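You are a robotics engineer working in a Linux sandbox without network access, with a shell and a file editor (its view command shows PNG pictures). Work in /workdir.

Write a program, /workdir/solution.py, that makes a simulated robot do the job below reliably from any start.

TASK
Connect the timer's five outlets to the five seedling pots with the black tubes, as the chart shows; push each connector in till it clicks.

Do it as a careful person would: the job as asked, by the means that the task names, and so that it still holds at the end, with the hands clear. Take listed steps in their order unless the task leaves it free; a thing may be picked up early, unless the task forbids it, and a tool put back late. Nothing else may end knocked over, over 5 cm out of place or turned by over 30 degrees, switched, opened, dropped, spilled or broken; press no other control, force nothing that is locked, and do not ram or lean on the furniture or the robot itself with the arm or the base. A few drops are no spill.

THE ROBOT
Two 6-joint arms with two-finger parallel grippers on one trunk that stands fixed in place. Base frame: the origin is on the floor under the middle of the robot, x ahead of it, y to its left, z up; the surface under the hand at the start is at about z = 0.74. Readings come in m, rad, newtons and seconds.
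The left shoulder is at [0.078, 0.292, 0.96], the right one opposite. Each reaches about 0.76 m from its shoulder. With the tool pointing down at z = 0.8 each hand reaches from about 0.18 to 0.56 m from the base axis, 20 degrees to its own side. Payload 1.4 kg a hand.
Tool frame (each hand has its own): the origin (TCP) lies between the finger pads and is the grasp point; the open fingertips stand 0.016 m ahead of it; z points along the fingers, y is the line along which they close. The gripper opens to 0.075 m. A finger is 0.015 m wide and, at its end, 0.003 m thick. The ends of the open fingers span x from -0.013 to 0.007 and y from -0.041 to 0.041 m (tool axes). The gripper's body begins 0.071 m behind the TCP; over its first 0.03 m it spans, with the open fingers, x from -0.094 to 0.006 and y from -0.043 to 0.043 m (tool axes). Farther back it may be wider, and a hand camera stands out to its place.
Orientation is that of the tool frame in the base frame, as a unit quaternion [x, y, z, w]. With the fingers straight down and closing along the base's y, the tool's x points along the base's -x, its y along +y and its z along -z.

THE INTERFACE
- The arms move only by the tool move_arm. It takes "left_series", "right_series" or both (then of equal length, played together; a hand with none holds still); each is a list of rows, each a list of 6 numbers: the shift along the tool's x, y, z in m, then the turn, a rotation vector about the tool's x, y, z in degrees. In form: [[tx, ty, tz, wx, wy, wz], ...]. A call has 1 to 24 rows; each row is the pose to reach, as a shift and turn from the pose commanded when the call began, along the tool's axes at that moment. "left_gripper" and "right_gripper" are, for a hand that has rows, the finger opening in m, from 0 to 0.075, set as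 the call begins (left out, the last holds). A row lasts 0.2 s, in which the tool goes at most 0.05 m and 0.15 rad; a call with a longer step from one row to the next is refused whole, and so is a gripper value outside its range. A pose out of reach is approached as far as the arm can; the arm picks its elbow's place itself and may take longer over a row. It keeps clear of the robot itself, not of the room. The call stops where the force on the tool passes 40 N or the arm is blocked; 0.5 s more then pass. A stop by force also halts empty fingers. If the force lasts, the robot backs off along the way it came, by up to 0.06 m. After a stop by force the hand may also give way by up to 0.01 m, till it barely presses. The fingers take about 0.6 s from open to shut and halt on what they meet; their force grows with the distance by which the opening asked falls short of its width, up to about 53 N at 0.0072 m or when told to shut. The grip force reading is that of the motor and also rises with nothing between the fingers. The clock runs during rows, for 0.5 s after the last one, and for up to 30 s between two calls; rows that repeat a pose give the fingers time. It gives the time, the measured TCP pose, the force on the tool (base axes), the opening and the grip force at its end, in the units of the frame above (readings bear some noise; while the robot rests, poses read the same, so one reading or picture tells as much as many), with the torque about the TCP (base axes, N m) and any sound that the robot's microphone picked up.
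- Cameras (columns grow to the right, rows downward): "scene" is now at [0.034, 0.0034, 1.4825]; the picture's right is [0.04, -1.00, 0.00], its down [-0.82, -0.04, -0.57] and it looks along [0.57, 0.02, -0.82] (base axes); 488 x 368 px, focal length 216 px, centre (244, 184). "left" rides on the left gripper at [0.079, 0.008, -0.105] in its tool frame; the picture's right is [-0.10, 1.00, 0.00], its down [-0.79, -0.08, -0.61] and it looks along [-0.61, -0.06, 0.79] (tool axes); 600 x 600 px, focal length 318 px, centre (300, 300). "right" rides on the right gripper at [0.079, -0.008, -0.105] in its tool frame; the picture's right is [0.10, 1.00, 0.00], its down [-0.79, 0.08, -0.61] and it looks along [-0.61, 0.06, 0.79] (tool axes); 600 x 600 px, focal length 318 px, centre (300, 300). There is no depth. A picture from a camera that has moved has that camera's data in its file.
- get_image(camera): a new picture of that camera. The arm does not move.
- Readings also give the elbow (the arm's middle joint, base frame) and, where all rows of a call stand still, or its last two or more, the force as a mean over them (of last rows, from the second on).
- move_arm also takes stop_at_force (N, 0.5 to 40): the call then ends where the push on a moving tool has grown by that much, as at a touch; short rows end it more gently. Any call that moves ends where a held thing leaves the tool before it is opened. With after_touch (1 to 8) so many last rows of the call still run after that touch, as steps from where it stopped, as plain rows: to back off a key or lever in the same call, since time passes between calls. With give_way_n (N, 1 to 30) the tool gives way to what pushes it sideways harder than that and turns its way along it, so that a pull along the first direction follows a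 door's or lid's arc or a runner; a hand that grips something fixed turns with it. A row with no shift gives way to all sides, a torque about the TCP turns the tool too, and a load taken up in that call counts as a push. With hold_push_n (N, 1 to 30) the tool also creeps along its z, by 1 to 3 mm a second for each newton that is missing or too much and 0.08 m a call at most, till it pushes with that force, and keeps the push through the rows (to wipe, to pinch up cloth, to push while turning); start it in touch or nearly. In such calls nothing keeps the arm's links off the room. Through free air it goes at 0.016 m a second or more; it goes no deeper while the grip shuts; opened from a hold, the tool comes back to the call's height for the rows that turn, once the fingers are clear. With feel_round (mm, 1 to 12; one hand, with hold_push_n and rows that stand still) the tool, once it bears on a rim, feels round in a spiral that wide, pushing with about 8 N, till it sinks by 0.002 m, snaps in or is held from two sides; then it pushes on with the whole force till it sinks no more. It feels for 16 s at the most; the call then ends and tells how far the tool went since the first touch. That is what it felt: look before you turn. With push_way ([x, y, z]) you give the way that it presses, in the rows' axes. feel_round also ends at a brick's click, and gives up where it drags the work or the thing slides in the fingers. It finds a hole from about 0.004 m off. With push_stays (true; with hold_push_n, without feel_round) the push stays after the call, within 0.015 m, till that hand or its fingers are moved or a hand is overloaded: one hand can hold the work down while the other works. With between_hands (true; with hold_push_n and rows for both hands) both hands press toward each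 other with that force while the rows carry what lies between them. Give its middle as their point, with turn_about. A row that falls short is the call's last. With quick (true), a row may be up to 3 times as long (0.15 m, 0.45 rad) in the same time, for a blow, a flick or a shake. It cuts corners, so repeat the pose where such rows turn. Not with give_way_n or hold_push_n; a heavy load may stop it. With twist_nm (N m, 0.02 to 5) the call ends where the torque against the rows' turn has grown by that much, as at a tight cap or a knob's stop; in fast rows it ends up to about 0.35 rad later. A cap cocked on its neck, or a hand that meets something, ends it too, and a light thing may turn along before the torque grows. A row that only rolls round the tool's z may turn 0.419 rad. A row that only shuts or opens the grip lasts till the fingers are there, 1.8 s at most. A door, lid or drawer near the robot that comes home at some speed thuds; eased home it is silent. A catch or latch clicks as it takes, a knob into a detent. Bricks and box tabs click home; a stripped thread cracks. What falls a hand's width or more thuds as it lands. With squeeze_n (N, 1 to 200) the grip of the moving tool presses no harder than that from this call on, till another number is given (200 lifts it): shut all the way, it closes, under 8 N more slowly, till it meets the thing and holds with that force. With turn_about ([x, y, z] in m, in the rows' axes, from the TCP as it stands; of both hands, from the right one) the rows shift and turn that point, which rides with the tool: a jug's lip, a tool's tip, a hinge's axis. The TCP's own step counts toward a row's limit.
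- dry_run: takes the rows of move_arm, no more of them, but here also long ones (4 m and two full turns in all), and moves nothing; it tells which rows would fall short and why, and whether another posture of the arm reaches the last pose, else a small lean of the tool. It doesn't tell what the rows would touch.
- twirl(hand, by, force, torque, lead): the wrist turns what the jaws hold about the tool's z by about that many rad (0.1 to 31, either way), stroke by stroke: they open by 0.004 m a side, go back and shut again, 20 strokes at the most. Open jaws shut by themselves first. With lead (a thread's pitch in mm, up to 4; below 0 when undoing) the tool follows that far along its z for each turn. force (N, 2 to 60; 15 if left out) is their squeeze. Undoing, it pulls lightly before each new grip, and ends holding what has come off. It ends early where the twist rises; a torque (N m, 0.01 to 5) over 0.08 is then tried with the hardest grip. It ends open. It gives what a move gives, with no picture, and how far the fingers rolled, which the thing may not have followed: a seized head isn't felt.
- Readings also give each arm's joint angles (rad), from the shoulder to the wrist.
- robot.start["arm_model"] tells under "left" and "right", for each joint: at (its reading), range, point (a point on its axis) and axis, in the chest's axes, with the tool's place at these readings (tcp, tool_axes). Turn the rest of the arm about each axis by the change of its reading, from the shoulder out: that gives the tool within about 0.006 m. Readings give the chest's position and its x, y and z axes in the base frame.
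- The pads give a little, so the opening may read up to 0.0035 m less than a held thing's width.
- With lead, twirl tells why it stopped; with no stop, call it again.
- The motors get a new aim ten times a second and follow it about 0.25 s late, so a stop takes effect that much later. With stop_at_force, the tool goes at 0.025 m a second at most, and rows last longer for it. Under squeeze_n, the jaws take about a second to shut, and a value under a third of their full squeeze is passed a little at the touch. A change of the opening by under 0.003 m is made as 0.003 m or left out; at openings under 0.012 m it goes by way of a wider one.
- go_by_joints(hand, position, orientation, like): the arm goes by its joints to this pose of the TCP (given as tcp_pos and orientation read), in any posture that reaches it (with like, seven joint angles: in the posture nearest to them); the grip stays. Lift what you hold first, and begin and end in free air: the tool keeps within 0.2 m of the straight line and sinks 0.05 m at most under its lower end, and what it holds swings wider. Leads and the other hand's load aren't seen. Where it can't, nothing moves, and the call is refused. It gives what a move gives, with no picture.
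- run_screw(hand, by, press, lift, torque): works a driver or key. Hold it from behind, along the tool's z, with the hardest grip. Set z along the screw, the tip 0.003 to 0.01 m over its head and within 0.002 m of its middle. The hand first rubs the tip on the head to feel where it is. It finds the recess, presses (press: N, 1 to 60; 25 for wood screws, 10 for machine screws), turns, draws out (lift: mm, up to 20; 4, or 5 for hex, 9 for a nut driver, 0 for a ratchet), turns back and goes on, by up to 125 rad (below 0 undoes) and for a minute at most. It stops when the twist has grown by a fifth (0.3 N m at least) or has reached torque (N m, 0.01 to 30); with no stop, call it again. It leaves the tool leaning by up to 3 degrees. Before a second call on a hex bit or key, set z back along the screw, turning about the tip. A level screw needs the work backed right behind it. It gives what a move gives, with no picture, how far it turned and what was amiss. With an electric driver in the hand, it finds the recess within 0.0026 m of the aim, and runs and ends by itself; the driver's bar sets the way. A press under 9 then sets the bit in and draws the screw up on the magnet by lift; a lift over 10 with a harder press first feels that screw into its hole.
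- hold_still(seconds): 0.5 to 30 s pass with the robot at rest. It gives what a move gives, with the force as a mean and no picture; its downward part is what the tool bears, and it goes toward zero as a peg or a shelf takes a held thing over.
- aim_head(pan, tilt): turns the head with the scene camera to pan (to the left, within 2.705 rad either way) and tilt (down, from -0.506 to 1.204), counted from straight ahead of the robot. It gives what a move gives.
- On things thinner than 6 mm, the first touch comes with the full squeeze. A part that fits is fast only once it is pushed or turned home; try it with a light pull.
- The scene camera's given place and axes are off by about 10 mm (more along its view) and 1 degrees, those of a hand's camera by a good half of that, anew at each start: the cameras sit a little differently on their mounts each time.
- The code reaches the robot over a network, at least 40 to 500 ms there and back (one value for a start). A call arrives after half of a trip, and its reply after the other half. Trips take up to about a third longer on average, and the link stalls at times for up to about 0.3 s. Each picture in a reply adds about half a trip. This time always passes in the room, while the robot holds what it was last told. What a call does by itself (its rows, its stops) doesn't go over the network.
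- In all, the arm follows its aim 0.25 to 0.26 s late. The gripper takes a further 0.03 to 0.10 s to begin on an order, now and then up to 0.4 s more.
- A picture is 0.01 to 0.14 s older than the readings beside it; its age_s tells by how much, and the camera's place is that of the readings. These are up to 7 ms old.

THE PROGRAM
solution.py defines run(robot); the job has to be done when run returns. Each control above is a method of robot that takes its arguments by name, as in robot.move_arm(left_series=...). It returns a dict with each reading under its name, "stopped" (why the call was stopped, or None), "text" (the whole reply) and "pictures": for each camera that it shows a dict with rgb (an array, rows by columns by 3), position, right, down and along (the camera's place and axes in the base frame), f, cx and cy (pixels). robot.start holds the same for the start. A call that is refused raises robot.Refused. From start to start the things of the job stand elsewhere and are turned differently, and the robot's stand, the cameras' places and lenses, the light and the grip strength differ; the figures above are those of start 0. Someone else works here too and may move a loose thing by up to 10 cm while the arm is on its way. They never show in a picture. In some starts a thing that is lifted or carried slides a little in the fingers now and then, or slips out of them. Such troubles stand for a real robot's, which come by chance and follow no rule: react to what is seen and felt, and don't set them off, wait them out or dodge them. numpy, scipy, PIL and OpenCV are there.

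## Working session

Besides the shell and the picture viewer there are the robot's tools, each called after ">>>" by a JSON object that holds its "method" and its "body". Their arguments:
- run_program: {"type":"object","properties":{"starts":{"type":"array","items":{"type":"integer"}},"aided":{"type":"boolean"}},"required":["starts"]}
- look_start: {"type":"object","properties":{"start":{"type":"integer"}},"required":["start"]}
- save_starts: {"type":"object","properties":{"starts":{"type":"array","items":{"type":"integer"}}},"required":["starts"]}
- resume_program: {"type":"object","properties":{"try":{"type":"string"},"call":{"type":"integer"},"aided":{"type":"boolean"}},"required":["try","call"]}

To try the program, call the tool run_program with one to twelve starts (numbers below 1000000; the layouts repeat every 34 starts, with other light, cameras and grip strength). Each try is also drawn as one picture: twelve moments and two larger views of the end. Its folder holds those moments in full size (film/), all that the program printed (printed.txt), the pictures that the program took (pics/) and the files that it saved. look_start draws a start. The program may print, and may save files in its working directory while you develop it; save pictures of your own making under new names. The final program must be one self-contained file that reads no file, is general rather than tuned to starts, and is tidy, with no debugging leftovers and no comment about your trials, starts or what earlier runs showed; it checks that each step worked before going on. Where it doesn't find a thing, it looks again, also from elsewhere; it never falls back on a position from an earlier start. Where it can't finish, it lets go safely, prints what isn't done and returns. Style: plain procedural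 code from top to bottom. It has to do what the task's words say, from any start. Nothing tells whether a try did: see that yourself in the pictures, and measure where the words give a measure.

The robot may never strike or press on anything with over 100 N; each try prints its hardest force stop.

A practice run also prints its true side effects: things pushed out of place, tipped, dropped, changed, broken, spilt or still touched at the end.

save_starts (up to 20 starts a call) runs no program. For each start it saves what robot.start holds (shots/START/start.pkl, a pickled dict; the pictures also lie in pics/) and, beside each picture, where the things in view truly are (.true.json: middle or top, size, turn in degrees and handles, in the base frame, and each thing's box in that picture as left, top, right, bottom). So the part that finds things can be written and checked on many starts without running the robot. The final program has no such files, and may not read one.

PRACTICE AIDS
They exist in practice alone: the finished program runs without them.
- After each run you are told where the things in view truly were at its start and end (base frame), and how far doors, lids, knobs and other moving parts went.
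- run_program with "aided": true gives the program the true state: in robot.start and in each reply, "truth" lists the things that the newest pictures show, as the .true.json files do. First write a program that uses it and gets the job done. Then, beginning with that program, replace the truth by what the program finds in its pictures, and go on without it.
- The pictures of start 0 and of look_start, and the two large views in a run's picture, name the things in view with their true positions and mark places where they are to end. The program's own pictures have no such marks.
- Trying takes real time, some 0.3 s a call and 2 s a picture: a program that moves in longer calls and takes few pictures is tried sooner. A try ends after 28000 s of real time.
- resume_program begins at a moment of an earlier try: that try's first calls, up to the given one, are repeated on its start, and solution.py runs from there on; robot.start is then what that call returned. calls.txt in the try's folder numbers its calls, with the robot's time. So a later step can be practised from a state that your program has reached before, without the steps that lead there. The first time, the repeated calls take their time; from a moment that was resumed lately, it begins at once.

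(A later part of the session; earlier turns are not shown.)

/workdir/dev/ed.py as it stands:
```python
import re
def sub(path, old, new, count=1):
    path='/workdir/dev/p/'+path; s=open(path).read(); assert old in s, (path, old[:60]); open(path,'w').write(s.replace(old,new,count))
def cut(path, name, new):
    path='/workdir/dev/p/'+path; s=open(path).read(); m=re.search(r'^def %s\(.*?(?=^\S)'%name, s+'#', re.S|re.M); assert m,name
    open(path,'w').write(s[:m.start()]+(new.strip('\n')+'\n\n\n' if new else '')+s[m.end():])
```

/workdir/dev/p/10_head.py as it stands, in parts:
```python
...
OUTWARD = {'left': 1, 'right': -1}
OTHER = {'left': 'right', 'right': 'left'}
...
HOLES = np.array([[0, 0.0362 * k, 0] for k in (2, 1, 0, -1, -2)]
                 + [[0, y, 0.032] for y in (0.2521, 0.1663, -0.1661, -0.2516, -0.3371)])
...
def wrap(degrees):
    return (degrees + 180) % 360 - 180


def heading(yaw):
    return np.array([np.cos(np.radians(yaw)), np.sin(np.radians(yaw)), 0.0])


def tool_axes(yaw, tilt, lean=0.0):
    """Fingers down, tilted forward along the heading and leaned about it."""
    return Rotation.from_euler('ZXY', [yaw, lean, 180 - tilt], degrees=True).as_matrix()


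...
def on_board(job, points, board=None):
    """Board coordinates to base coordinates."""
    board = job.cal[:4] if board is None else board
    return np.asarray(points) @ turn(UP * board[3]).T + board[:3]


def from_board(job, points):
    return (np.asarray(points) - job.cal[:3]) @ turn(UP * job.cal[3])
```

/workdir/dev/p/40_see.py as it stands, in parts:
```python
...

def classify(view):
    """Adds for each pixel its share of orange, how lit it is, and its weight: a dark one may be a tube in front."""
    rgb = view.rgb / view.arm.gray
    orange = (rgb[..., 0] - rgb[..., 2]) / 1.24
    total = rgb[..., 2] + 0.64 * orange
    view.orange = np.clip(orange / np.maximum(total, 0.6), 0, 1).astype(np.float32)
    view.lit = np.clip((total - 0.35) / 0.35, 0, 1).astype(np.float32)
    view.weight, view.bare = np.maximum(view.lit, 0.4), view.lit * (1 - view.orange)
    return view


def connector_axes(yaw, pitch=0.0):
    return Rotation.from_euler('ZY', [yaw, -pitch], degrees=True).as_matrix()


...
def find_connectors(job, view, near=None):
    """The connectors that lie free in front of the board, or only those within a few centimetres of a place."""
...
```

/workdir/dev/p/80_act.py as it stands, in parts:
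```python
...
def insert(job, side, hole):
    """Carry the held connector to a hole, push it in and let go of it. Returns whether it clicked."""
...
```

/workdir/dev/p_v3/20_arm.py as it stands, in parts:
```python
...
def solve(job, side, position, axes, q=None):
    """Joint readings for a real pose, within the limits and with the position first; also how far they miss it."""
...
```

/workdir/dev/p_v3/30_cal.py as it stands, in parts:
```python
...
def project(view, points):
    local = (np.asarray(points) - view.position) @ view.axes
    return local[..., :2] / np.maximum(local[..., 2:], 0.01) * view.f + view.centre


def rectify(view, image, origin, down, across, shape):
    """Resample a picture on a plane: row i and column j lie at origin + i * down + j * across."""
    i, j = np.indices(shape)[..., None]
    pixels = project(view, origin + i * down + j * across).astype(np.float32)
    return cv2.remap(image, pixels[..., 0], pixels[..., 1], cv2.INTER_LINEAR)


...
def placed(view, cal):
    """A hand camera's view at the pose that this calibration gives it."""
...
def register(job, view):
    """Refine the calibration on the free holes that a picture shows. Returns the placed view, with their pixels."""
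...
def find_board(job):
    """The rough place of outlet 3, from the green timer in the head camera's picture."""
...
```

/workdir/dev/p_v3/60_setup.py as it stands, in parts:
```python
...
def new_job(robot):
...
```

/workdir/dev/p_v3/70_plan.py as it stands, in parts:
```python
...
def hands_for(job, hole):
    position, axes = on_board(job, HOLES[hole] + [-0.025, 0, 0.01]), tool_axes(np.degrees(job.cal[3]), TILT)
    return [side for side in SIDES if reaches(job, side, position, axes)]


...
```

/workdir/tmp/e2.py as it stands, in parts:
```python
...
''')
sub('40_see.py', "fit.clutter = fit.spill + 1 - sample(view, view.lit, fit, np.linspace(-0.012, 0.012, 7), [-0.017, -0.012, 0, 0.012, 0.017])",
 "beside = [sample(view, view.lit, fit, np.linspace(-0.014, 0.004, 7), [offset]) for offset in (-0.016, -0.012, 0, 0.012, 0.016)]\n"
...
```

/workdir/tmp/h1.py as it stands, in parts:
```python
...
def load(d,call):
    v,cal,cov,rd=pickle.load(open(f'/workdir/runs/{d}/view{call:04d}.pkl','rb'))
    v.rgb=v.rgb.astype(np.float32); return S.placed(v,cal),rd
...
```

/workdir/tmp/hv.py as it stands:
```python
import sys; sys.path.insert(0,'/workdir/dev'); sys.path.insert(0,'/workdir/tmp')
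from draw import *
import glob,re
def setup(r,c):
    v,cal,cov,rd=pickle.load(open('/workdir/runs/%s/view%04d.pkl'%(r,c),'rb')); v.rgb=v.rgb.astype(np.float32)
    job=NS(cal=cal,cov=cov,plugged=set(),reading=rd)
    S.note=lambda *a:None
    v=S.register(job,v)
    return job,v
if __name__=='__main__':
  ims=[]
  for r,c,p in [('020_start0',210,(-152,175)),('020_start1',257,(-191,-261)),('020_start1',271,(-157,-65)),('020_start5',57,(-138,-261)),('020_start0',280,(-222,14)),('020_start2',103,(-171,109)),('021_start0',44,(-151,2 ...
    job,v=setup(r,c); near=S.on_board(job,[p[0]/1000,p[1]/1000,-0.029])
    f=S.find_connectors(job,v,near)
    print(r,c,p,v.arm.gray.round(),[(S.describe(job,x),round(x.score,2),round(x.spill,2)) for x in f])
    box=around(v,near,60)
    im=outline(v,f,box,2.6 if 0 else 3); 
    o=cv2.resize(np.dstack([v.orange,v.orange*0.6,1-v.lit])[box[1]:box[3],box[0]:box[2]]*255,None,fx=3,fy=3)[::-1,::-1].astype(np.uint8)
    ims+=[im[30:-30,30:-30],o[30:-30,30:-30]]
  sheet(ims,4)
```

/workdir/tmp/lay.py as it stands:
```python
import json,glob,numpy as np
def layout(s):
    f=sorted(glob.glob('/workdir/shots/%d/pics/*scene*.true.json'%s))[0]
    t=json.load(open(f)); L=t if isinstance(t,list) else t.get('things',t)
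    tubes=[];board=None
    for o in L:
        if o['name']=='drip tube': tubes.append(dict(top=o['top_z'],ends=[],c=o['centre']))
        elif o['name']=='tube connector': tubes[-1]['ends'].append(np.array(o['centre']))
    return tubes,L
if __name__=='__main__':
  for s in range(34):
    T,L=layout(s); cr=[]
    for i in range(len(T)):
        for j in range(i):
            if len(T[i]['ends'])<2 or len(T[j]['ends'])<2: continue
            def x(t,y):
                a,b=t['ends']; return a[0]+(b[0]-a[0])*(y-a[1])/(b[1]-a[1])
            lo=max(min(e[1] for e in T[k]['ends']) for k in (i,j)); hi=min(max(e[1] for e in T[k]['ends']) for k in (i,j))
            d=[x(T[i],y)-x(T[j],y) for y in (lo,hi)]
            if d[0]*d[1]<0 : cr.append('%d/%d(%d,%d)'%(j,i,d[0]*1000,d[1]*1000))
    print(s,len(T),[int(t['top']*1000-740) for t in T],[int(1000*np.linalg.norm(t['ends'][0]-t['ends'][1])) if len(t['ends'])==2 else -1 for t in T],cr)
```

```bash
cd /workdir && cat > tmp/reach.py <<'E'
import sys; sys.path.insert(0,'/workdir/dev'); sys.path.insert(0,'/workdir/tmp')
from draw import *
from lay import layout
S.note=lambda *a:None
class R:
    def __init__(s,st): s.start=st
    def aim_head(s,**k): return s.start
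    def get_image(s,camera): return s.start
def mkjob(n):
    st=pickle.load(open('/workdir/shots/%d/start.pkl'%n,'rb'))
    job=S.new_job(R(st)); job.cal[:4]=S.find_board(job); return job
def raised(job, side, place,h=0.515,tilt=105):
    arm = job.arms[side]
    way = (place - arm.chest - arm.points[1])[:2]
    yaw = np.degrees(np.arctan2(way[1], way[0]))
    return np.r_[place[:2], S.TABLE_Z + h] + 0.03 * S.heading(yaw), S.tool_axes(yaw, tilt)
if __name__=='__main__':
  B={}
  for n in range(34):
    try: job=mkjob(n)
    except S.GiveUp: print(n,'no'); continue
    B[n]=job.cal[:4].copy()
    hands=[''.join(s[0] for s in S.hands_for(job,h)) for h in range(10)]
    out=[]
    for o,s in [(0,7),(1,5),(2,8),(3,6),(4,9)]:
        w=np.sign(S.HOLES[s,1]); own='left' if w>0 else 'right'
        if own[0] in hands[o] and own[0] in hands[s]: continue
        side=S.OTHER[own]
        e=[round(1000*S.solve(job,side,*raised(job,side,S.on_board(job,S.HOLES[o]+[-0.12,w*d,0]),0.55))[1]) for d in (0.30,0.35,0.40)]
        out.append((o,s,e))
    print(n,job.cal[:2].round(3),hands,out)
  pickle.dump(B,open('/workdir/tmp/boards.pkl','wb'))
E
python3 tmp/reach.py
```

```text
0 [0.53 0.08] ['l', 'lr', 'lr', 'lr', 'lr', 'l', 'l', 'lr', 'r', 'r'] [(0, 7, [0, 0, 3])]
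1 no
2 [ 0.454 -0.056] ['lr', 'lr', 'lr', 'lr', 'lr', 'l', 'lr', 'r', 'r', 'r'] []
3 [0.526 0.096] ['l', 'l', 'lr', 'lr', 'lr', 'l', 'l', 'lr', 'r', 'r'] [(0, 7, [0, 0, 0])]
4 [ 0.534 -0.02 ] ['lr', 'lr', 'lr', 'lr', 'lr', 'l', 'l', 'r', 'r', 'r'] []
5 [ 0.514 -0.068] ['lr', 'lr', 'lr', 'lr', 'r', 'l', 'lr', 'r', 'r', 'r'] []
6 [0.486 0.088] ['l', 'lr', 'lr', 'lr', 'lr', 'l', 'l', 'lr', 'r', 'r'] [(0, 7, [0, 0, 0])]
7 [ 0.49  -0.004] ['lr', 'lr', 'lr', 'lr', 'lr', 'l', 'l', 'r', 'r', 'r'] []
8 [ 0.534 -0.012] ['lr', 'lr', 'lr', 'lr', 'lr', 'l', 'l', 'r', 'r', 'r'] []
9 [ 0.454 -0.008] ['lr', 'lr', 'lr', 'lr', 'lr', 'l', 'lr', 'r', 'r', 'r'] []
10 [ 0.434 -0.052] ['lr', 'lr', 'lr', 'lr', 'lr', 'l', 'lr', 'r', 'r', 'r'] []
11 [ 0.518 -0.064] ['lr', 'lr', 'lr', 'lr', 'r', 'l', 'lr', 'r', 'r', 'r'] []
12 [0.546 0.136] ['l', 'l', 'l', 'lr', 'lr', 'l', 'l', 'lr', 'r', 'r'] [(0, 7, [0, 0, 0]), (2, 8, [0, 0, 15])]
13 [0.454 0.036] ['lr', 'lr', 'lr', 'lr', 'lr', 'l', 'l', 'lr', 'r', 'r'] []
14 [0.45  0.084] ['lr', 'lr', 'lr', 'lr', 'lr', 'l', 'l', 'lr', 'lr', 'r'] []
15 [ 0.458 -0.004] ['lr', 'lr', 'lr', 'lr', 'lr', 'l', 'lr', 'r', 'r', 'r'] []
16 [0.57 0.08] ['l', 'l', 'lr', 'lr', 'lr', 'l', 'l', 'r', 'r', 'r'] [(0, 7, [0, 0, 15])]
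17 [ 0.51  -0.008] ['lr', 'lr', 'lr', 'lr', 'lr', 'l', 'l', 'r', 'r', 'r'] []
18 [0.554 0.132] ['l', 'l', 'l', 'lr', 'lr', 'l', 'l', 'lr', 'r', 'r'] [(0, 7, [0, 0, 0]), (2, 8, [0, 0, 19])]
19 [ 0.494 -0.028] ['lr', 'lr', 'lr', 'lr', 'lr', 'l', 'lr', 'r', 'r', 'r'] []
20 [0.482 0.028] ['lr', 'lr', 'lr', 'lr', 'lr', 'l', 'l', 'lr', 'r', 'r'] []
21 [ 0.462 -0.06 ] ['lr', 'lr', 'lr', 'lr', 'lr', 'l', 'lr', 'r', 'r', 'r'] []
22 [ 0.514 -0.08 ] ['lr', 'lr', 'lr', 'lr', 'r', 'l', 'lr', 'r', 'r', 'r'] []
23 [ 0.538 -0.004] ['lr', 'lr', 'lr', 'lr', 'lr', 'l', 'l', 'r', 'r', 'r'] []
24 [0.458 0.132] ['l', 'lr', 'lr', 'lr', 'lr', 'l', 'l', 'lr', 'lr', 'r'] [(0, 7, [0, 0, 0])]
25 [0.47  0.036] ['lr', 'lr', 'lr', 'lr', 'lr', 'l', 'l', 'lr', 'r', 'r'] []
26 [0.506 0.044] ['lr', 'lr', 'lr', 'lr', 'lr', 'l', 'l', 'lr', 'r', 'r'] []
27 [0.542 0.1  ] ['l', 'l', 'lr', 'lr', 'lr', 'l', 'l', 'lr', 'r', 'r'] [(0, 7, [0, 0, 0])]
28 [0.574 0.084] ['l', 'l', 'l', 'lr', 'lr', 'l', 'l', 'r', 'r', 'r'] [(0, 7, [0, 0, 14]), (2, 8, [3, 26, 66])]
29 [0.542 0.128] ['l', 'l', 'l', 'lr', 'lr', 'l', 'l', 'lr', 'r', 'r'] [(0, 7, [0, 0, 0]), (2, 8, [0, 0, 17])]
30 [0.502 0.124] ['l', 'l', 'lr', 'lr', 'lr', 'l', 'l', 'lr', 'lr', 'r'] [(0, 7, [0, 0, 0])]
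31 [ 0.466 -0.02 ] ['lr', 'lr', 'lr', 'lr', 'lr', 'l', 'lr', 'r', 'r', 'r'] []
32 [ 0.502 -0.012] ['lr', 'lr', 'lr', 'lr', 'lr', 'l', 'l', 'r', 'r', 'r'] []
33 [0.554 0.132] ['l', 'l', 'l', 'lr', 'lr', 'l', 'l', 'lr', 'r', 'r'] [(0, 7, [0, 0, 0]), (2, 8, [0, 0, 20])]
```

```bash
cd /workdir && python3 tmp/hv.py; du -sh runs; df -h /workdir | tail -1; ls runs | tr '\n' ' '
```

```text
020_start0 210 (-152, 175) [131. 142. 135.] [('(-209 171 0 y90 c0.03)', np.float64(0.74), np.float64(0.03))]
020_start1 257 (-191, -261) [119. 121. 110.] []
020_start1 271 (-157, -65) [119. 121. 110.] []
020_start5 57 (-138, -261) [133. 132. 117.] [('(-124 -263 9 y-73 c0.35)', np.float64(0.42), np.float64(0.18)), ('(-179 -294 -0 y96 c0.11)', np.float64(0.39), np.float64(0.11))]
020_start0 280 (-222, 14) [127. 140. 132.] [('(-222 11 -0 y-94 c0.53)', np.float64(0.41), np.float64(0.04))]
020_start2 103 (-171, 109) [99. 98. 86.] [('(-169 106 0 y-85 c0.55)', np.float64(0.4), np.float64(0.05))]
021_start0 44 (-151, 222) [129. 139. 133.] [('(-208 174 0 y82 c0.03)', np.float64(0.85), np.float64(0.03)), ('(-162 175 39 y62 c0.85)', np.float64(0.48), np.float64(0.23))]
021_start5 269 (-111, -272) [144. 144. 127.] [('(-89 -243 -0 y-41 c0.68)', np.float64(0.39), np.float64(0.04))]
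4.9G	runs
/dev/vda        252G  6.4G   75G   8% /
002_start1 004_start0 005_start0 005_start34 006_start0 007_start0 008_start0 009_start0 010_start0 011_start0 012_start0 013_start0 014_start10 014_start33 015_start0 015_start12 015_start13 015_start19 015_start2 015_start21 015_start23 015_start24 015_start26 015_start27 015_start31 015_start7 016_start0 016_start2 016_start23 017_start0 017_start2 017_start23 018_start0 018_start1 018_start11 018_start16 018_start18 018_start20 018_start3 018_start4 018_start5 018_start6 018_start8 018_start9 019_start0 019_start1 019_start16 019_start2 020_start0 020_start1 020_start16 020_start2 020_start3 020_start5 021_start0 021_start2 021_start5 022_start2 
```

View /workdir/tmp/a.png

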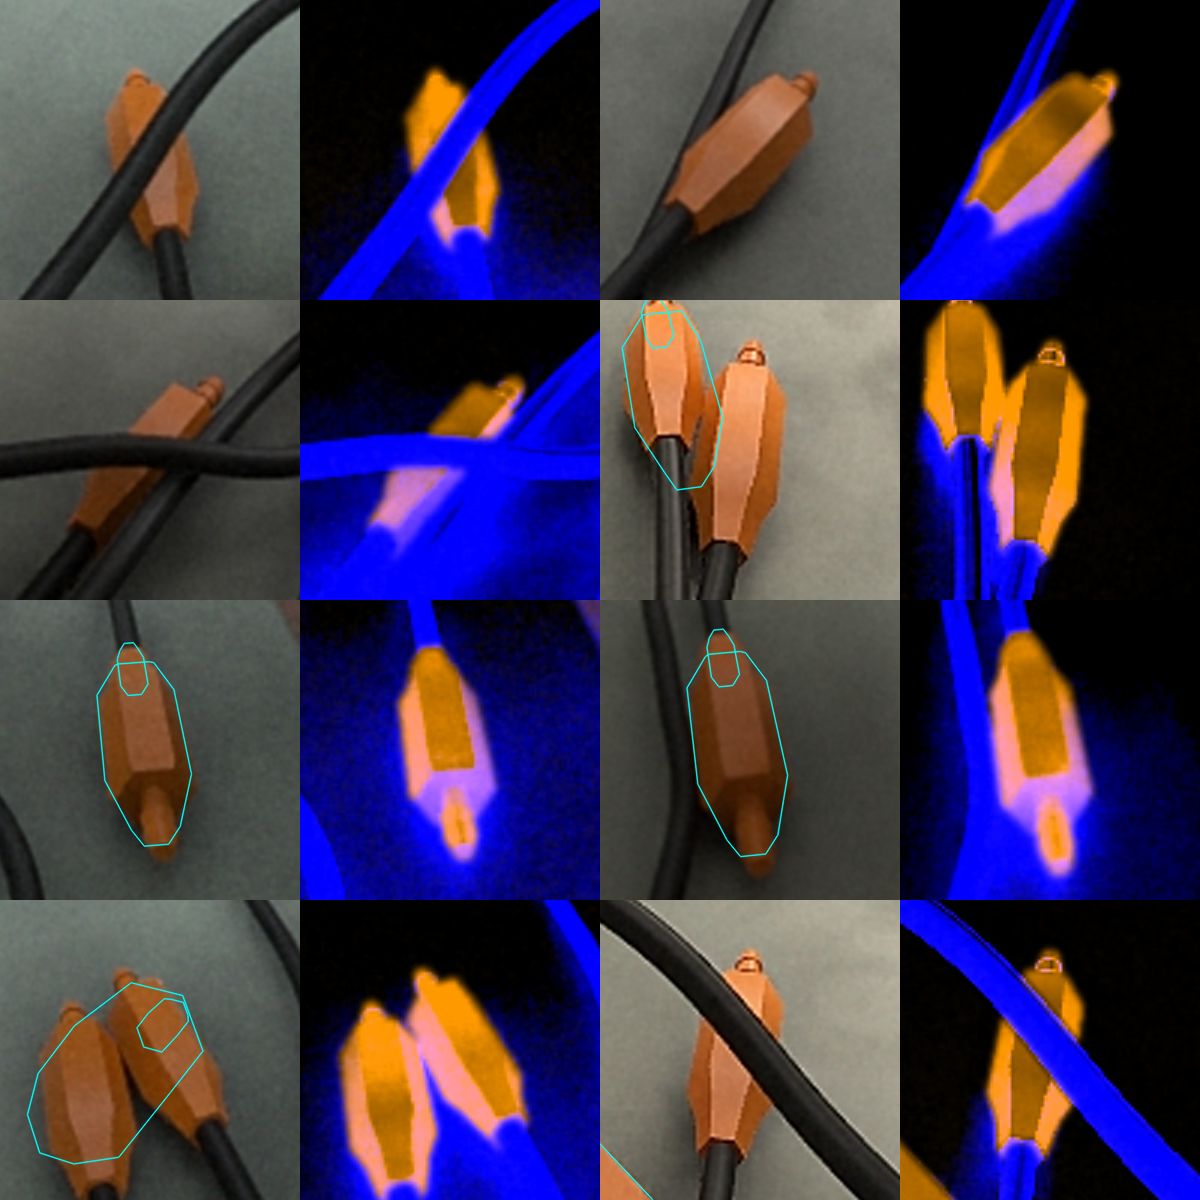

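```bash
cd /workdir && cat > tmp/ds.py <<'E'
import sys; sys.path.insert(0,'/workdir/dev'); sys.path.insert(0,'/workdir/tmp')
from draw import *
import glob,re,collections,os
S.note=lambda *a:None
out=[]
for d in sorted(glob.glob('/workdir/runs/0[12]*')):
    n=collections.Counter()
    if int(os.path.basename(d)[:3])<15: continue
    for f in sorted(glob.glob(d+'/view*.pkl')):
        try: v,cal,cov,rd=pickle.load(open(f,'rb')); p=S.placed(v,cal)
        except Exception as e: n['err']+=1; continue
        tilt=np.degrees(np.arccos(-p.tool[2,2]))
        kind='over' if abs(p.tcp[2]-1.02)<0.02 and tilt<18 else 'hover' if 0.02<v.opening<0.045 and p.tcp[2]<0.86 else 'other'
        n[kind,v.truth is not None]+=1
        if kind!='other': out.append((os.path.basename(d),v.call,kind,v.truth is not None))
        if v.truth and kind=='hover': ex=v.truth
    print(os.path.basename(d),dict(n))
print([o for o in ex if 'conn' in o['name']][:2])
pickle.dump(out,open('/workdir/tmp/ds.pkl','wb'))
E
python3 tmp/ds.py | cut -c1-400
```

```text
015_start0 {('other', True): 10, ('over', True): 2}
015_start12 {('other', True): 10, ('over', True): 2}
015_start13 {('other', True): 10, ('over', True): 2}
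015_start19 {('other', True): 10, ('over', True): 2}
015_start2 {('other', True): 10, ('over', True): 2}
015_start21 {('other', True): 10, ('over', True): 2}
015_start23 {('other', True): 10, ('over', True): 2}
015_start24 {('other', True): 10, ('over', True): 2}
015_start26 {('other', True): 10, ('over', True): 2}
015_start27 {('other', True): 10, ('over', True): 2}
015_start31 {('other', True): 10, ('over', True): 2}
015_start7 {('other', True): 10, ('over', True): 2}
016_start0 {('other', True): 22, ('over', True): 26, ('hover', True): 12}
016_start2 {('other', True): 21, ('over', True): 26, ('hover', True): 12}
016_start23 {('other', True): 22, ('over', True): 26, ('hover', True): 12}
017_start0 {('other', True): 83, ('over', True): 50, ('hover', True): 15}
017_start2 {('other', True): 27, ('over', True): 43, ('hover', True): 4}
017_start23 {('other', True): 86, ('over', True): 51, ('hover', True): 18}
018_start0 {('other', True): 26, ('over', True): 16, ('hover', True): 5}
018_start1 {('other', True): 16, ('over', True): 42, ('hover', True): 4}
018_start11 {('other', True): 21, ('over', True): 16, ('hover', True): 5}
018_start16 {('other', True): 12, ('over', True): 34, ('hover', True): 1}
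018_start18 {('other', True): 29, ('over', True): 20, ('hover', True): 8}
018_start20 {('other', True): 22, ('over', True): 14, ('hover', True): 5}
018_start3 {('other', True): 21, ('over', True): 12, ('hover', True): 4}
018_start4 {('other', True): 18, ('over', True): 34, ('hover', True): 15}
018_start5 {('other', True): 28, ('over', True): 25, ('hover', True): 9}
018_start6 {('other', True): 23, ('over', True): 14, ('hover', True): 4}
018_start8 {('other', True): 21, ('over', True): 10, ('hover', True): 4}
018_start9 {('other', True): 19, ('over', True): 10, ('hover', True): 4}
019_start0 {('other', False): 53, ('over', False): 50, ('hover', False): 27}
019_start1 {('other', False): 61, ('over', False): 24, ('hover', False): 14}
019_start16 {('other', False): 52, ('over', False): 30, ('hover', False): 15}
019_start2 {('other', False): 66, ('over', False): 67, ('hover', False): 25}
020_start0 {('other', False): 26, ('over', False): 108, ('hover', False): 11}
020_start1 {('other', False): 41, ('over', False): 107, ('hover', False): 17}
020_start16 {('other', False): 40, ('over', False): 36, ('hover', False): 17}
020_start2 {('other', False): 28, ('over', False): 116, ('hover', False): 15}
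020_start3 {('other', False): 35, ('over', False): 36, ('hover', False): 16}
020_start5 {('other', False): 41, ('over', False): 73, ('hover', False): 26}
021_start0 {('other', True): 29, ('over', True): 18, ('hover', True): 11}
021_start2 {('other', True): 23, ('over', True): 14, ('hover', True): 8}
021_start5 {('other', True): 24, ('over', True): 16, ('hover', True): 9}
022_start2 {}
[{'name': 'tube connector', 'centre': [0.492, -0.31, 0.807], 'size': [0.014, 0.012, 0.042], 'yaw': -91.0, 'tilt': 92, 'foot_top_z': [0.799, 0.815]}, {'name': 'tube connector', 'centre': [0.492, -0.06, 0.776], 'size': [0.014, 0.012, 0.042], 'yaw': -90.0, 'tilt': 91, 'foot_top_z': [0.769, 0.782]}]
```

```bash
cd /workdir && cp -r dev/p dev/p_v4 && cat > tmp/ev.py <<'E'
import sys; sys.path.insert(0,'/workdir/dev'); sys.path.insert(0,'/workdir/tmp')
from draw import *
import glob,re,collections,os,time
from multiprocessing import Pool
S.note=lambda *a:None
DS=pickle.load(open('/workdir/tmp/ds.pkl','rb'))
def setup(r,c):
    v,cal,cov,rd=pickle.load(open('/workdir/runs/%s/view%04d.pkl'%(r,c),'rb')); v.rgb=v.rgb.astype(np.float32)
    job=NS(cal=cal,cov=cov,plugged=set(),reading=rd)
    T=[o for o in v.truth or [] if o['name']=='tube connector']
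    for o in T:
        for h in range(10):
            if np.linalg.norm(S.on_board(job,S.HOLES[h]+[-0.013,0,0])-o['centre'])<0.014: job.plugged.add(h); o['in']=1
    v=S.register(job,v)
    if not hasattr(v.arm,'gray') or 1:
        corner = S.on_board(job, [-0.02, 0.15 + 0.24 * S.OUTWARD[v.arm.side], S.LYING_Z - job.cal[2]])
        table = S.rectify(v, v.rgb, corner, -0.004 * S.FORWARD, -0.004 * S.LEFT, (60, 75))
        if not hasattr(v.arm,'gray'): v.arm.gray=np.median(table[table.any(2)],axis=0)
    return job,v,[o for o in T if 'in' not in o]
def hover(a):
    r,c,k,t=a
    job,v,T=setup(r,c)
    near=v.tcp-[0,0,0.075]
    t0=time.process_time(); f=S.find_connectors(job,v,near); dt=time.process_time()-t0
    o=min(T,key=lambda o:np.linalg.norm(near-o['centre']),default=None)
    if o is None or np.linalg.norm((near-o['centre'])[:2])>0.03: return None
    g=min(f,key=lambda x:np.linalg.norm((x.centre-o['centre'])[:2]),default=None)
    if g is None or np.linalg.norm((g.centre-o['centre'])[:2])>0.015: return (r,c,None,dt)
    return (r,c,np.r_[1000*(g.centre-o['centre'])@S.connector_axes(g.yaw),S.wrap(g.yaw-o['yaw']-90),g.score,g.clutter,1000*(o['centre'][2]-0.746)],dt)
def over(a):
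    r,c,k,t=a
    job,v,T=setup(r,c)
    t0=time.process_time(); f=S.find_connectors(job,v); dt=time.process_time()-t0
    P=[np.array(o['centre']) for o in T]
    vis=[i for i,p in enumerate(P) if 0.74<p[2]<0.765 and (S.from_board(job,p)[1]*S.OUTWARD[v.arm.side]>0.05) and np.all(np.abs(S.project(v,p)-300)<280) and S.project(v,p)[1]<400 and S.from_board(job,p)[0]<0]
    res=[];miss=[]
    for i in vis:
        g=min(f,key=lambda x:np.linalg.norm((x.centre-P[i])[:2]),default=None)
        if g is None or np.linalg.norm((g.centre-P[i])[:2])>0.02: miss.append(P[i])
        else: res.append((P[i],np.r_[1000*(g.centre-P[i])@S.connector_axes(g.yaw),S.wrap(g.yaw-T[i]['yaw']-90),g.score,g.clutter]))
    ph=[g.centre for g in f if all(np.linalg.norm((g.centre-p)[:2])>0.03 for p in P) and all(np.linalg.norm((g.centre-p)[:2])>0.1 for p in P if p[2]>0.765)]
    return r,c,res,miss,ph,dt
if __name__=='__main__':
  with Pool(2) as pool:
    if 'hover' in sys.argv:
        R=[x for x in pool.map(hover,[a for a in DS if a[2]=='hover' and a[3]]) if x]
        E=np.array([x[2] for x in R if x[2] is not None])
        print(len(R),'missed',[x[:2] for x in R if x[2] is None],'time',np.mean([x[3] for x in R]))
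        print('median',np.median(E,0).round(2),'mad',np.median(np.abs(E-np.median(E,0)),0).round(2),'score pct',np.percentile(E[:,4],[0,5,20,50]).round(2))
        for x in R:
            if x[2] is not None and (abs(x[2][3])>12 or abs(x[2][2])>4 or np.hypot(*x[2][:2])>7): print(x[0],x[1],x[2].round(1))
    if 'over' in sys.argv:
        A=[a for a in DS if a[2]=='over' and a[3]]
        A=[a for i,a in enumerate(A) if a[0][:3] in('015','021') or i%7<1]
        R=pool.map(over,A); pickle.dump(R,open('/workdir/tmp/over.pkl','wb'))
        E=np.array([e for x in R for p,e in x[2]])
        print(len(R),len(E),'miss',sum(len(x[3]) for x in R),'phantom',sum(len(x[4]) for x in R),'time',np.mean([x[5] for x in R]))
        print('median',np.median(E,0).round(2),'mad',np.median(np.abs(E-np.median(E,0)),0).round(2),'score pct',np.percentile(E[:,4],[0,5,20,50]).round(2),'yaw>15',(np.abs(E[:,3])>15).sum(),'rev',(np.abs(E[:,3])>90).sum(),'z>5',(np.abs(E[:,2])>5).sum())
E
export OMP_NUM_THREADS=1 OPENBLAS_NUM_THREADS=1; time python3 tmp/ev.py hover over
```

```text
154 missed [('017_start0', 148), ('017_start0', 377), ('018_start1', 30), ('018_start1', 206), ('018_start20', 179), ('018_start5', 55), ('018_start5', 95), ('018_start6', 30), ('018_start6', 313), ('021_start0', 44), ('021_start5', 269)] time 0.8178707929675328
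median [ 0.9   1.61  0.   -0.03  0.63  0.27  0.  ] mad [2.68 3.59 0.   1.02 0.09 0.17 0.  ] score pct [0.37 0.43 0.53 0.63]
016_start0 90 [ 6.6  9.   0.  -0.1  0.6  0.2  0. ]
016_start0 138 [8.2 9.3 0.  0.4 0.6 0.3 0. ]
016_start2 30 [ 1.1  8.9  0.  -0.5  0.5  0.   0. ]
016_start2 42 [ 3.2  9.1  0.  -0.9  0.5  0.   0. ]
016_start2 54 [ 5.3  5.8  0.  -1.   0.5  0.   0. ]
016_start2 66 [1.3 7.6 1.3 1.9 0.8 0.1 0. ]
016_start2 76 [ 2.4  8.2  0.  -0.8  0.6  0.   0. ]
016_start2 88 [ 1.8  9.   0.  -0.2  0.4  0.1  0. ]
016_start2 100 [4.4 7.8 0.  0.  0.6 0.1 0. ]
016_start2 112 [ 3.8 -9.3  0.   0.2  0.7  0.5  0. ]
016_start2 124 [  3.5 -10.2   0.    0.2   0.7   0.4   0. ]
016_start2 136 [ 4.2 -8.3  0.  -0.   0.7  0.3  0. ]
016_start2 148 [ 5.2 -7.9  0.   0.2  0.7  0.3  0. ]
016_start2 160 [ 0.9  8.   0.  -0.3  0.5  0.3  0. ]
017_start0 160 [ 6.   5.2  0.  -0.   0.5  0.6  0. ]
017_start0 262 [ 9.  12.   0.   0.6  0.7  0.1  0. ]
017_start0 389 [ -8.5   8.   -1.  172.9   0.8   0.3   1. ]
017_start0 416 [   4.3   12.8    0.  -179.4    0.7    0.3    0. ]
017_start0 428 [1.2 7.7 0.  0.7 0.6 0.5 0. ]
017_start0 526 [-1.8  8.5 -1.   0.8  0.6  0.6  1. ]
017_start0 535 [   0.7   -1.     0.  -165.7    0.4    0.9    0. ]
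017_start0 537 [  -3.    -0.3    0.  -173.1    0.6    0.8    0. ]
017_start0 539 [  -0.3   -0.7    0.  -167.5    0.6    0.8    0. ]
017_start0 551 [  -6.    -0.1    0.  -178.2    0.6    0.7    0. ]
017_start0 626 [   8.     8.4   -3.  -178.7    0.6    0.4    3. ]
017_start2 30 [ 1.3  9.1  0.  -0.5  0.5  0.   0. ]
017_start2 86 [  1.5 -12.8   0.   -0.5   0.8   0.3   0. ]
017_start2 124 [ 0.4 -9.4  2.3 -0.9  0.8  0.2  0. ]
017_start2 134 [  0.2 -10.7   0.2  -0.8   0.7   0.    0. ]
017_start23 479 [ 2.1  1.6 -1.9 42.5  0.6  0.6  3. ]
017_start23 497 [-1.3  2.7  2.1 29.   0.7  0.7  2. ]
017_start23 507 [ 2.8  1.9 -2.  25.4  0.8  0.5  2. ]
017_start23 521 [ 0.5  1.6 -1.2 29.2  0.8  0.5  2. ]
017_start23 535 [ 1.7  1.3 -1.  13.4  0.8  0.5  1. ]
017_start23 549 [  5.7   1.2  -5.1 144.2   0.7   0.4   6. ]
018_start0 143 [  4.3   4.6  -1.  178.9   0.7   0.7   1. ]
018_start0 180 [5.2 5.  0.  0.2 0.6 0.2 0. ]
018_start0 302 [  -4.4   -1.7    0.  -177.4    0.6    0.3    0. ]
018_start0 324 [  -4.9   -1.     0.  -177.1    0.6    0.     0. ]
018_start1 43 [  3.1 -10.3   0.   -0.7   0.7   0.1   0. ]
018_start1 192 [ 5.3 12.5  2.  -0.4  0.9  0.1  0. ]
018_start18 30 [13.2  3.4  0.  -0.   0.7  0.3  0. ]
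018_start18 116 [-7.  12.2  0.   1.9  0.5  0.7  0. ]
018_start18 134 [-6.4 11.8  0.   2.7  0.5  0.6  0. ]
018_start18 151 [-1.  12.2  0.   2.5  0.7  0.6  0. ]
018_start18 270 [ 7.6 -0.8  0.  -0.6  0.4  0.7  0. ]
018_start18 286 [6.8 3.8 0.  1.2 0.7 0.2 0. ]
018_start18 371 [  -8.4   12.     0.  -177.1    0.7    0.1    0. ]
018_start18 393 [  -3.    12.9   -1.  -178.7    0.6    0.3    1. ]
018_start20 30 [-6.2 13.6  0.   2.7  0.7  0.1  0. ]
018_start20 274 [  0.6  -7.6   0.2 179.    0.8   0.2   1. ]
018_start20 287 [  1.5  -6.5   0.9 177.9   0.8   0.2   1. ]
018_start20 436 [  6.2   3.3   0.6 162.2   0.8   0.4   7. ]
018_start3 125 [   5.6    0.7    0.  -179.6    0.8    0.1    0. ]
018_start3 277 [  0.4  -1.    2.2 179.3   0.8   0.1   1. ]
018_start3 428 [   6.5    4.     0.4 -179.3    0.7    0.2    0. ]
018_start5 30 [ 7.5  2.3  0.1 -0.6  0.5  0.   0. ]
018_start5 62 [-3.  -9.7  0.  -0.2  0.7  0.2  0. ]
018_start5 87 [ 2.4  8.5 -1.  -2.7  0.4  0.3  1. ]
018_start5 103 [-1.8 -8.4 -1.  -4.4  0.8  0.1  1. ]
018_start5 225 [   1.8   10.    -1.  -162.     0.7    0.3    1. ]
018_start5 458 [ 7.6  2.3 -0.5  1.8  0.6  0.6  1. ]
018_start6 116 [10.5 -1.9 -1.   1.9  0.7  0.7  1. ]
018_start6 200 [ 7.6 -5.8  0.   0.6  0.7  0.2  0. ]
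018_start8 30 [ 3.3 -8.4  0.  -1.2  0.5  0.1  0. ]
018_start8 263 [ -2.   -0.6   0.  179.1   0.8   0.2   0. ]
018_start8 416 [ -3.7  -1.1  -0.2 180.    0.8   0.2   1. ]
021_start0 31 [ 1.8  8.4  0.  -0.6  0.6  0.4  0. ]
021_start0 48 [5.  5.8 0.  0.3 0.6 0.2 0. ]
021_start0 87 [4.7 9.6 0.  0.3 0.6 0.1 0. ]
021_start0 115 [ 0.8  7.4  0.1 -0.2  0.6  0.5  0. ]
021_start0 128 [ 0.4 10.8  0.   0.4  0.7  0.3  0. ]
021_start0 166 [ 5.6 10.9  0.   0.6  0.6  0.4  0. ]
021_start0 196 [-8.9 -2.2  2.6  2.8  0.4  0.4  1. ]
021_start0 262 [-7.1  0.7  0.   3.7  0.4  0.5  0. ]
021_start2 31 [-0.3 -8.9  0.2 -3.   0.6  0.5  0. ]
021_start2 37 [ -4.  -10.8   0.8  -1.6   0.8   0.2   0. ]
021_start2 77 [  0.2 -10.8   0.   -0.8   0.6   0.3   0. ]
021_start2 104 [-0.5 -9.5  0.1 -2.   0.6  0.5  0. ]
021_start2 141 [ 4.9 -8.3  0.  -0.1  0.7  0.3  0. ]
021_start2 211 [4.3 6.  0.  0.3 0.5 0.1 0. ]
021_start2 238 [ 4.2  6.2  0.  -0.8  0.4  0.   0. ]
021_start5 31 [-5.7 -5.7  2.4 -2.1  0.9  0.2  0. ]
021_start5 68 [-1.3 -8.2  0.   0.1  0.8  0.2  0. ]
021_start5 137 [ 1.6  7.7  0.  -0.2  0.5  0.   0. ]
021_start5 176 [ 3.  11.4 -1.  -5.8  0.4  0.   1. ]
021_start5 203 [0.6 9.1 0.  0.1 0.4 0.  0. ]
021_start5 241 [ 8.2  1.6  0.  -1.   0.5  0.1  0. ]
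139 561 miss 22 phantom 10 time 0.8337502380431652
median [-0.55  0.52  0.86  0.44  0.76  0.09] mad [2.44 6.04 0.62 1.05 0.04 0.02] score pct [0.37 0.63 0.71 0.76] yaw>15 20 rev 19 z>5 4
real	2m21.422s
user	4m27.736s
sys	0m4.291s
```

```bash
cd /workdir && python3 - <<'E'
import sys; sys.path.insert(0,'dev')
from ed import *
cut('40_see.py','classify','''
def classify(view):
    """Adds for each pixel how orange it is, how lit for its surround, and its weight: a dark one may be a tube in front."""
    red, green, blue = np.moveaxis(view.rgb / view.arm.gray, 2, 0).astype(np.float32)
    orange = np.minimum((red - blue) / 1.24, (red - green) / 0.75)
    total = blue + 0.64 * orange
    surround = cv2.medianBlur(np.clip(100 * total, 50, 130).astype(np.uint8), 101) / np.float32(100)
    view.orange = np.clip((orange / np.maximum(total, 0.6 * surround) - 0.12) / 0.42, 0, 1)
    view.lit = np.clip((total / surround - 0.38) / 0.3, 0, 1)
    view.weight, view.bare = np.maximum(np.maximum(view.lit, view.orange), 0.4), view.lit * (1 - view.orange)
    return view
''')
s=open('tmp/ev.py').read()
s=s.replace("if x[2] is not None and (abs(x[2][3])>12 or abs(x[2][2])>4 or np.hypot(*x[2][:2])>7): print(x[0],x[1],x[2].round(1))","if x[2] is not None and (abs(x[2][3])>12 or abs(x[2][2])>3.5): print(x[0],x[1],x[2][2:].round(1),end='; ')\n        print('z pct',np.percentile(E[:,2],[5,25,50,75,95]).round(1)); pickle.dump(R,open('/workdir/tmp/hover.pkl','wb'))")
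open('tmp/ev.py','w').write(s)
E
export OMP_NUM_THREADS=1 OPENBLAS_NUM_THREADS=1; python3 tmp/hv.py | sed 's/np.float64//g'; time python3 tmp/ev.py hover over
```

```text
020_start0 210 (-152, 175) [131. 142. 135.] [('(-208 165 5 y90 c0.00)', (0.9), (0.0)), ('(-152 171 2 y87 c0.25)', (0.53), (0.0))]
020_start1 257 (-191, -261) [119. 121. 110.] [('(-194 -248 14 y-102 c0.01)', (0.86), (0.01))]
020_start1 271 (-157, -65) [119. 121. 110.] [('(-158 -64 0 y-91 c0.34)', (0.49), (0.03))]
020_start5 57 (-138, -261) [133. 132. 117.] [('(-127 -249 21 y-72 c0.34)', (0.76), (0.18)), ('(-137 -258 4 y-92 c0.32)', (0.74), (0.0)), ('(-180 -296 1 y-89 c0.00)', (0.58), (0.0))]
020_start0 280 (-222, 14) [127. 140. 132.] [('(-221 17 5 y87 c0.01)', (0.95), (0.01))]
020_start2 103 (-171, 109) [99. 98. 86.] [('(-169 113 7 y95 c0.07)', (0.94), (0.01))]
021_start0 44 (-151, 222) [129. 139. 133.] [('(-207 171 5 y83 c0.00)', (0.97), (0.0)), ('(-164 173 40 y80 c0.29)', (0.75), (0.1)), ('(-149 217 3 y99 c0.00)', (0.47), (0.0))]
021_start5 269 (-111, -272) [144. 144. 127.] [('(-91 -240 4 y-42 c0.14)', (0.95), (0.0)), ('(-109 -270 1 y-90 c0.33)', (0.51), (0.0))]
154 missed [('018_start1', 30), ('018_start1', 192), ('018_start1', 206), ('018_start18', 116), ('018_start18', 134), ('018_start18', 151), ('018_start18', 371), ('018_start20', 30), ('018_start20', 179), ('018_start6', 30), ('018_start6', 313), ('021_start0', 196)] time 0.793524970461039
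median [-3.73  1.54  4.45 -0.05  0.89  0.    0.  ] mad [3.41 4.   1.64 1.29 0.01 0.   0.  ] score pct [0.47 0.75 0.88 0.89]
016_start0 30 [4.2 2.5 0.9 0.  0. ]; 016_start0 54 [3.9 0.2 0.9 0.  0. ]; 016_start0 66 [4.8 1.6 0.9 0.  0. ]; 016_start0 78 [3.7 0.5 0.9 0.  0. ]; 016_start0 90 [ 4.4 -0.2  0.9  0.   0. ]; 016_start0 102 [6.2 1.6 0.9 0.  0. ]; 016_start0 114 [5.7 2.3 0.9 0.  0. ]; 016_start0 126 [4.2 1.8 0.9 0.  0. ]; 016_start0 138 [5.2 0.  0.9 0.  0. ]; 016_start0 150 [ 4.  -0.5  0.9  0.   0. ]; 016_start0 162 [3.7 2.2 0.9 0.  0. ]; 016_start2 66 [6.6 2.4 0.9 0.  0. ]; 016_start2 112 [7.5 0.3 0.9 0.  0. ]; 016_start2 124 [6.9 0.1 0.9 0.  0. ]; 016_start2 136 [ 6.1 -0.3  0.9  0.   0. ]; 016_start2 148 [6.4 0.  0.9 0.  0. ]; 016_start23 30 [4.3 1.1 0.9 0.  0. ]; 016_start23 54 [ 4.1 -0.   0.9  0.   0. ]; 016_start23 78 [ 4.4 -0.1  0.9  0.   0. ]; 016_start23 102 [4.9 0.8 0.9 0.1 1. ]; 016_start23 126 [ 6.8 -1.   0.9  0.3  2. ]; 016_start23 138 [5.4 0.1 0.9 0.  0. ]; 017_start0 30 [4.1 2.5 0.9 0.  0. ]; 017_start0 61 [ 7.7 -2.1  0.9  0.5  1. ]; 017_start0 148 [5.3 0.3 0.9 0.  0. ]; 017_start0 160 [4.5 0.  0.9 0.1 0. ]; 017_start0 262 [5.4 0.5 0.9 0.  0. ]; 017_start0 377 [   6.6 -179.1    0.9    0.     0. ]; 017_start0 389 [  1.6 173.    0.9   0.    1. ]; 017_start0 416 [   5.9 -179.7    0.9    0.     0. ]; 017_start0 428 [ 5.1 -0.   0.9  0.2  0. ]; 017_start0 526 [5.1 0.9 0.9 0.  1. ]; 017_start0 535 [   0.  -170.8    0.7    0.5    0. ]; 017_start0 537 [   3.3 -173.6    0.9    0.5    0. ]; 017_start0 539 [   0.  -171.8    0.8    0.5    0. ]; 017_start0 551 [   6.2 -178.9    0.9    0.     0. ]; 017_start0 626 [  2.  179.8   0.9   0.    3. ]; 017_start2 86 [ 4.7 -0.3  0.9  0.   0. ]; 017_start2 124 [10.7 -1.9  0.9  0.   0. ]; 017_start2 134 [ 5.7 -1.   0.9  0.   0. ];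 017_start23 30 [4.  1.3 0.9 0.  0. ]; 017_start23 153 [ 3.6 -7.8  0.9  0.   1. ]; 017_start23 196 [4.8 5.5 0.9 0.6 1. ]; 017_start23 256 [3.6 1.6 0.9 0.  0. ]; 017_start23 320 [ 5.2 -1.6  0.9  0.   0. ]; 017_start23 479 [ 4.9 44.7  0.9  0.1  3. ]; 017_start23 497 [10.4 27.6  0.9  0.   2. ]; 017_start23 507 [-0.4 26.2  0.9  0.   2. ]; 017_start23 521 [ 4.6 29.8  0.9  0.   2. ]; 017_start23 535 [ 1.5 13.5  0.9  0.   1. ]; 017_start23 549 [  2.1 143.5   0.9   0.1   6. ]; 017_start23 569 [ 5.2 -4.1  0.9  0.   1. ]; 018_start0 30 [4.1 2.3 0.9 0.  0. ]; 018_start0 143 [  5.4 177.3   0.9   0.6   1. ]; 018_start0 180 [4.3 0.1 0.9 0.  0. ]; 018_start0 302 [   5.3 -176.9    0.9    0.     0. ]; 018_start0 324 [   4.  -176.8    0.9    0.     0. ]; 018_start1 43 [ 5.1 -0.9  0.9  0.   0. ]; 018_start11 30 [5.5 1.7 0.9 0.  0. ]; 018_start11 178 [7.7 4.3 0.8 0.2 1. ]; 018_start11 192 [ 7.8 -0.1  0.9  0.   0. ]; 018_start11 293 [  2.3 -13.1   0.8   0.6   0. ]; 018_start18 30 [ 6.9 -0.3  0.9  0.   0. ]; 018_start18 270 [ 5.3 -1.   0.6  0.3  0. ]; 018_start18 286 [5.5 1.1 0.9 0.  0. ]; 018_start18 393 [  -1.  -179.1    0.9    0.     1. ]; 018_start20 274 [  7.  178.1   1.    0.    1. ]; 018_start20 287 [  9.  176.3   1.    0.    1. ]; 018_start20 436 [  9.6 162.8   0.9   0.1   7. ]; 018_start3 125 [   4.5 -179.8    0.9    0.     0. ]; 018_start3 277 [  8.4 178.7   0.9   0.    1. ]; 018_start3 428 [   6.3 -179.3    0.9    0.     0. ]; 018_start5 30 [ 3.9 -0.6  0.9  0.   0. ]; 018_start5 62 [ 4.9 -0.1  0.9  0.   0. ]; 018_start5 95 [ -1.8 -79.1   0.5   0.8  24. ]; 018_start5 103 [ 4.6 -4.5  0.9  0.   1. ]; 018_start5 225 [  -1.  -162.7    0.9    0.2    1. ]; 018_start5 370 [ 7.7 -0.5  0.9  0.   0. ]; 018_start5 458 [6.8 1.2 0.9 0.  1. ]; 018_start6 116 [4.8 2.6 0.9 0.3 1. ]; 018_start6 200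 [6.3 0.1 0.9 0.  0. ]; 018_start8 116 [ 6.8 -3.8  0.9  0.   0. ]; 018_start8 263 [  6.  178.4   0.9   0.    0. ]; 018_start8 416 [   6.3 -180.     0.9    0.     1. ]; 018_start9 125 [14.3 -2.8  0.8  0.4  1. ]; 018_start9 139 [ 5.6 -2.7  0.9  0.2  2. ]; 018_start9 285 [ 6.6 -1.4  0.9  0.1  1. ]; 021_start0 31 [ 5.8 -1.2  0.9  0.   0. ]; 021_start0 44 [3.7 9.9 0.5 0.  0. ]; 021_start0 48 [4.  0.4 0.9 0.  0. ]; 021_start0 87 [3.8 0.3 0.9 0.  0. ]; 021_start0 115 [ 3.6 15.1  0.6  0.   0. ]; 021_start0 128 [6.6 0.5 0.9 0.  0. ]; 021_start0 166 [4.8 0.1 0.9 0.  0. ]; 021_start0 262 [   2.5 -174.3    0.8    0.6    0. ]; 021_start0 299 [6.8 0.7 0.9 0.5 0. ]; 021_start2 31 [ 8.2 -3.8  0.9  0.   0. ]; 021_start2 37 [ 7.1 -2.3  0.9  0.   0. ]; 021_start2 77 [ 6.1 -1.3  0.9  0.   0. ]; 021_start2 104 [ 7.7 -2.8  0.9  0.   0. ]; 021_start2 141 [ 6.6 -0.4  0.9  0.   0. ]; 021_start5 31 [ 8.2 -2.9  0.9  0.   0. ]; 021_start5 68 [4.8 0.1 0.9 0.  0. ]; 021_start5 95 [ 9.4 -3.1  0.9  0.   0. ]; 021_start5 108 [ 6.  -1.1  0.9  0.   0. ]; 021_start5 241 [ 4.9 -1.7  0.9  0.   0. ]; z pct [0.8 2.8 4.5 6.1 8.2]
139 558 miss 25 phantom 578 time 2.0252765137050366
median [-0.54  0.22  7.4   0.3   0.98  0.06] mad [2.96 5.19 1.31 1.13 0.01 0.03] score pct [0.79 0.95 0.97 0.98] yaw>15 19 rev 19 z>5 512
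real	4m4.738s
user	7m9.361s
sys	0m3.096s
```

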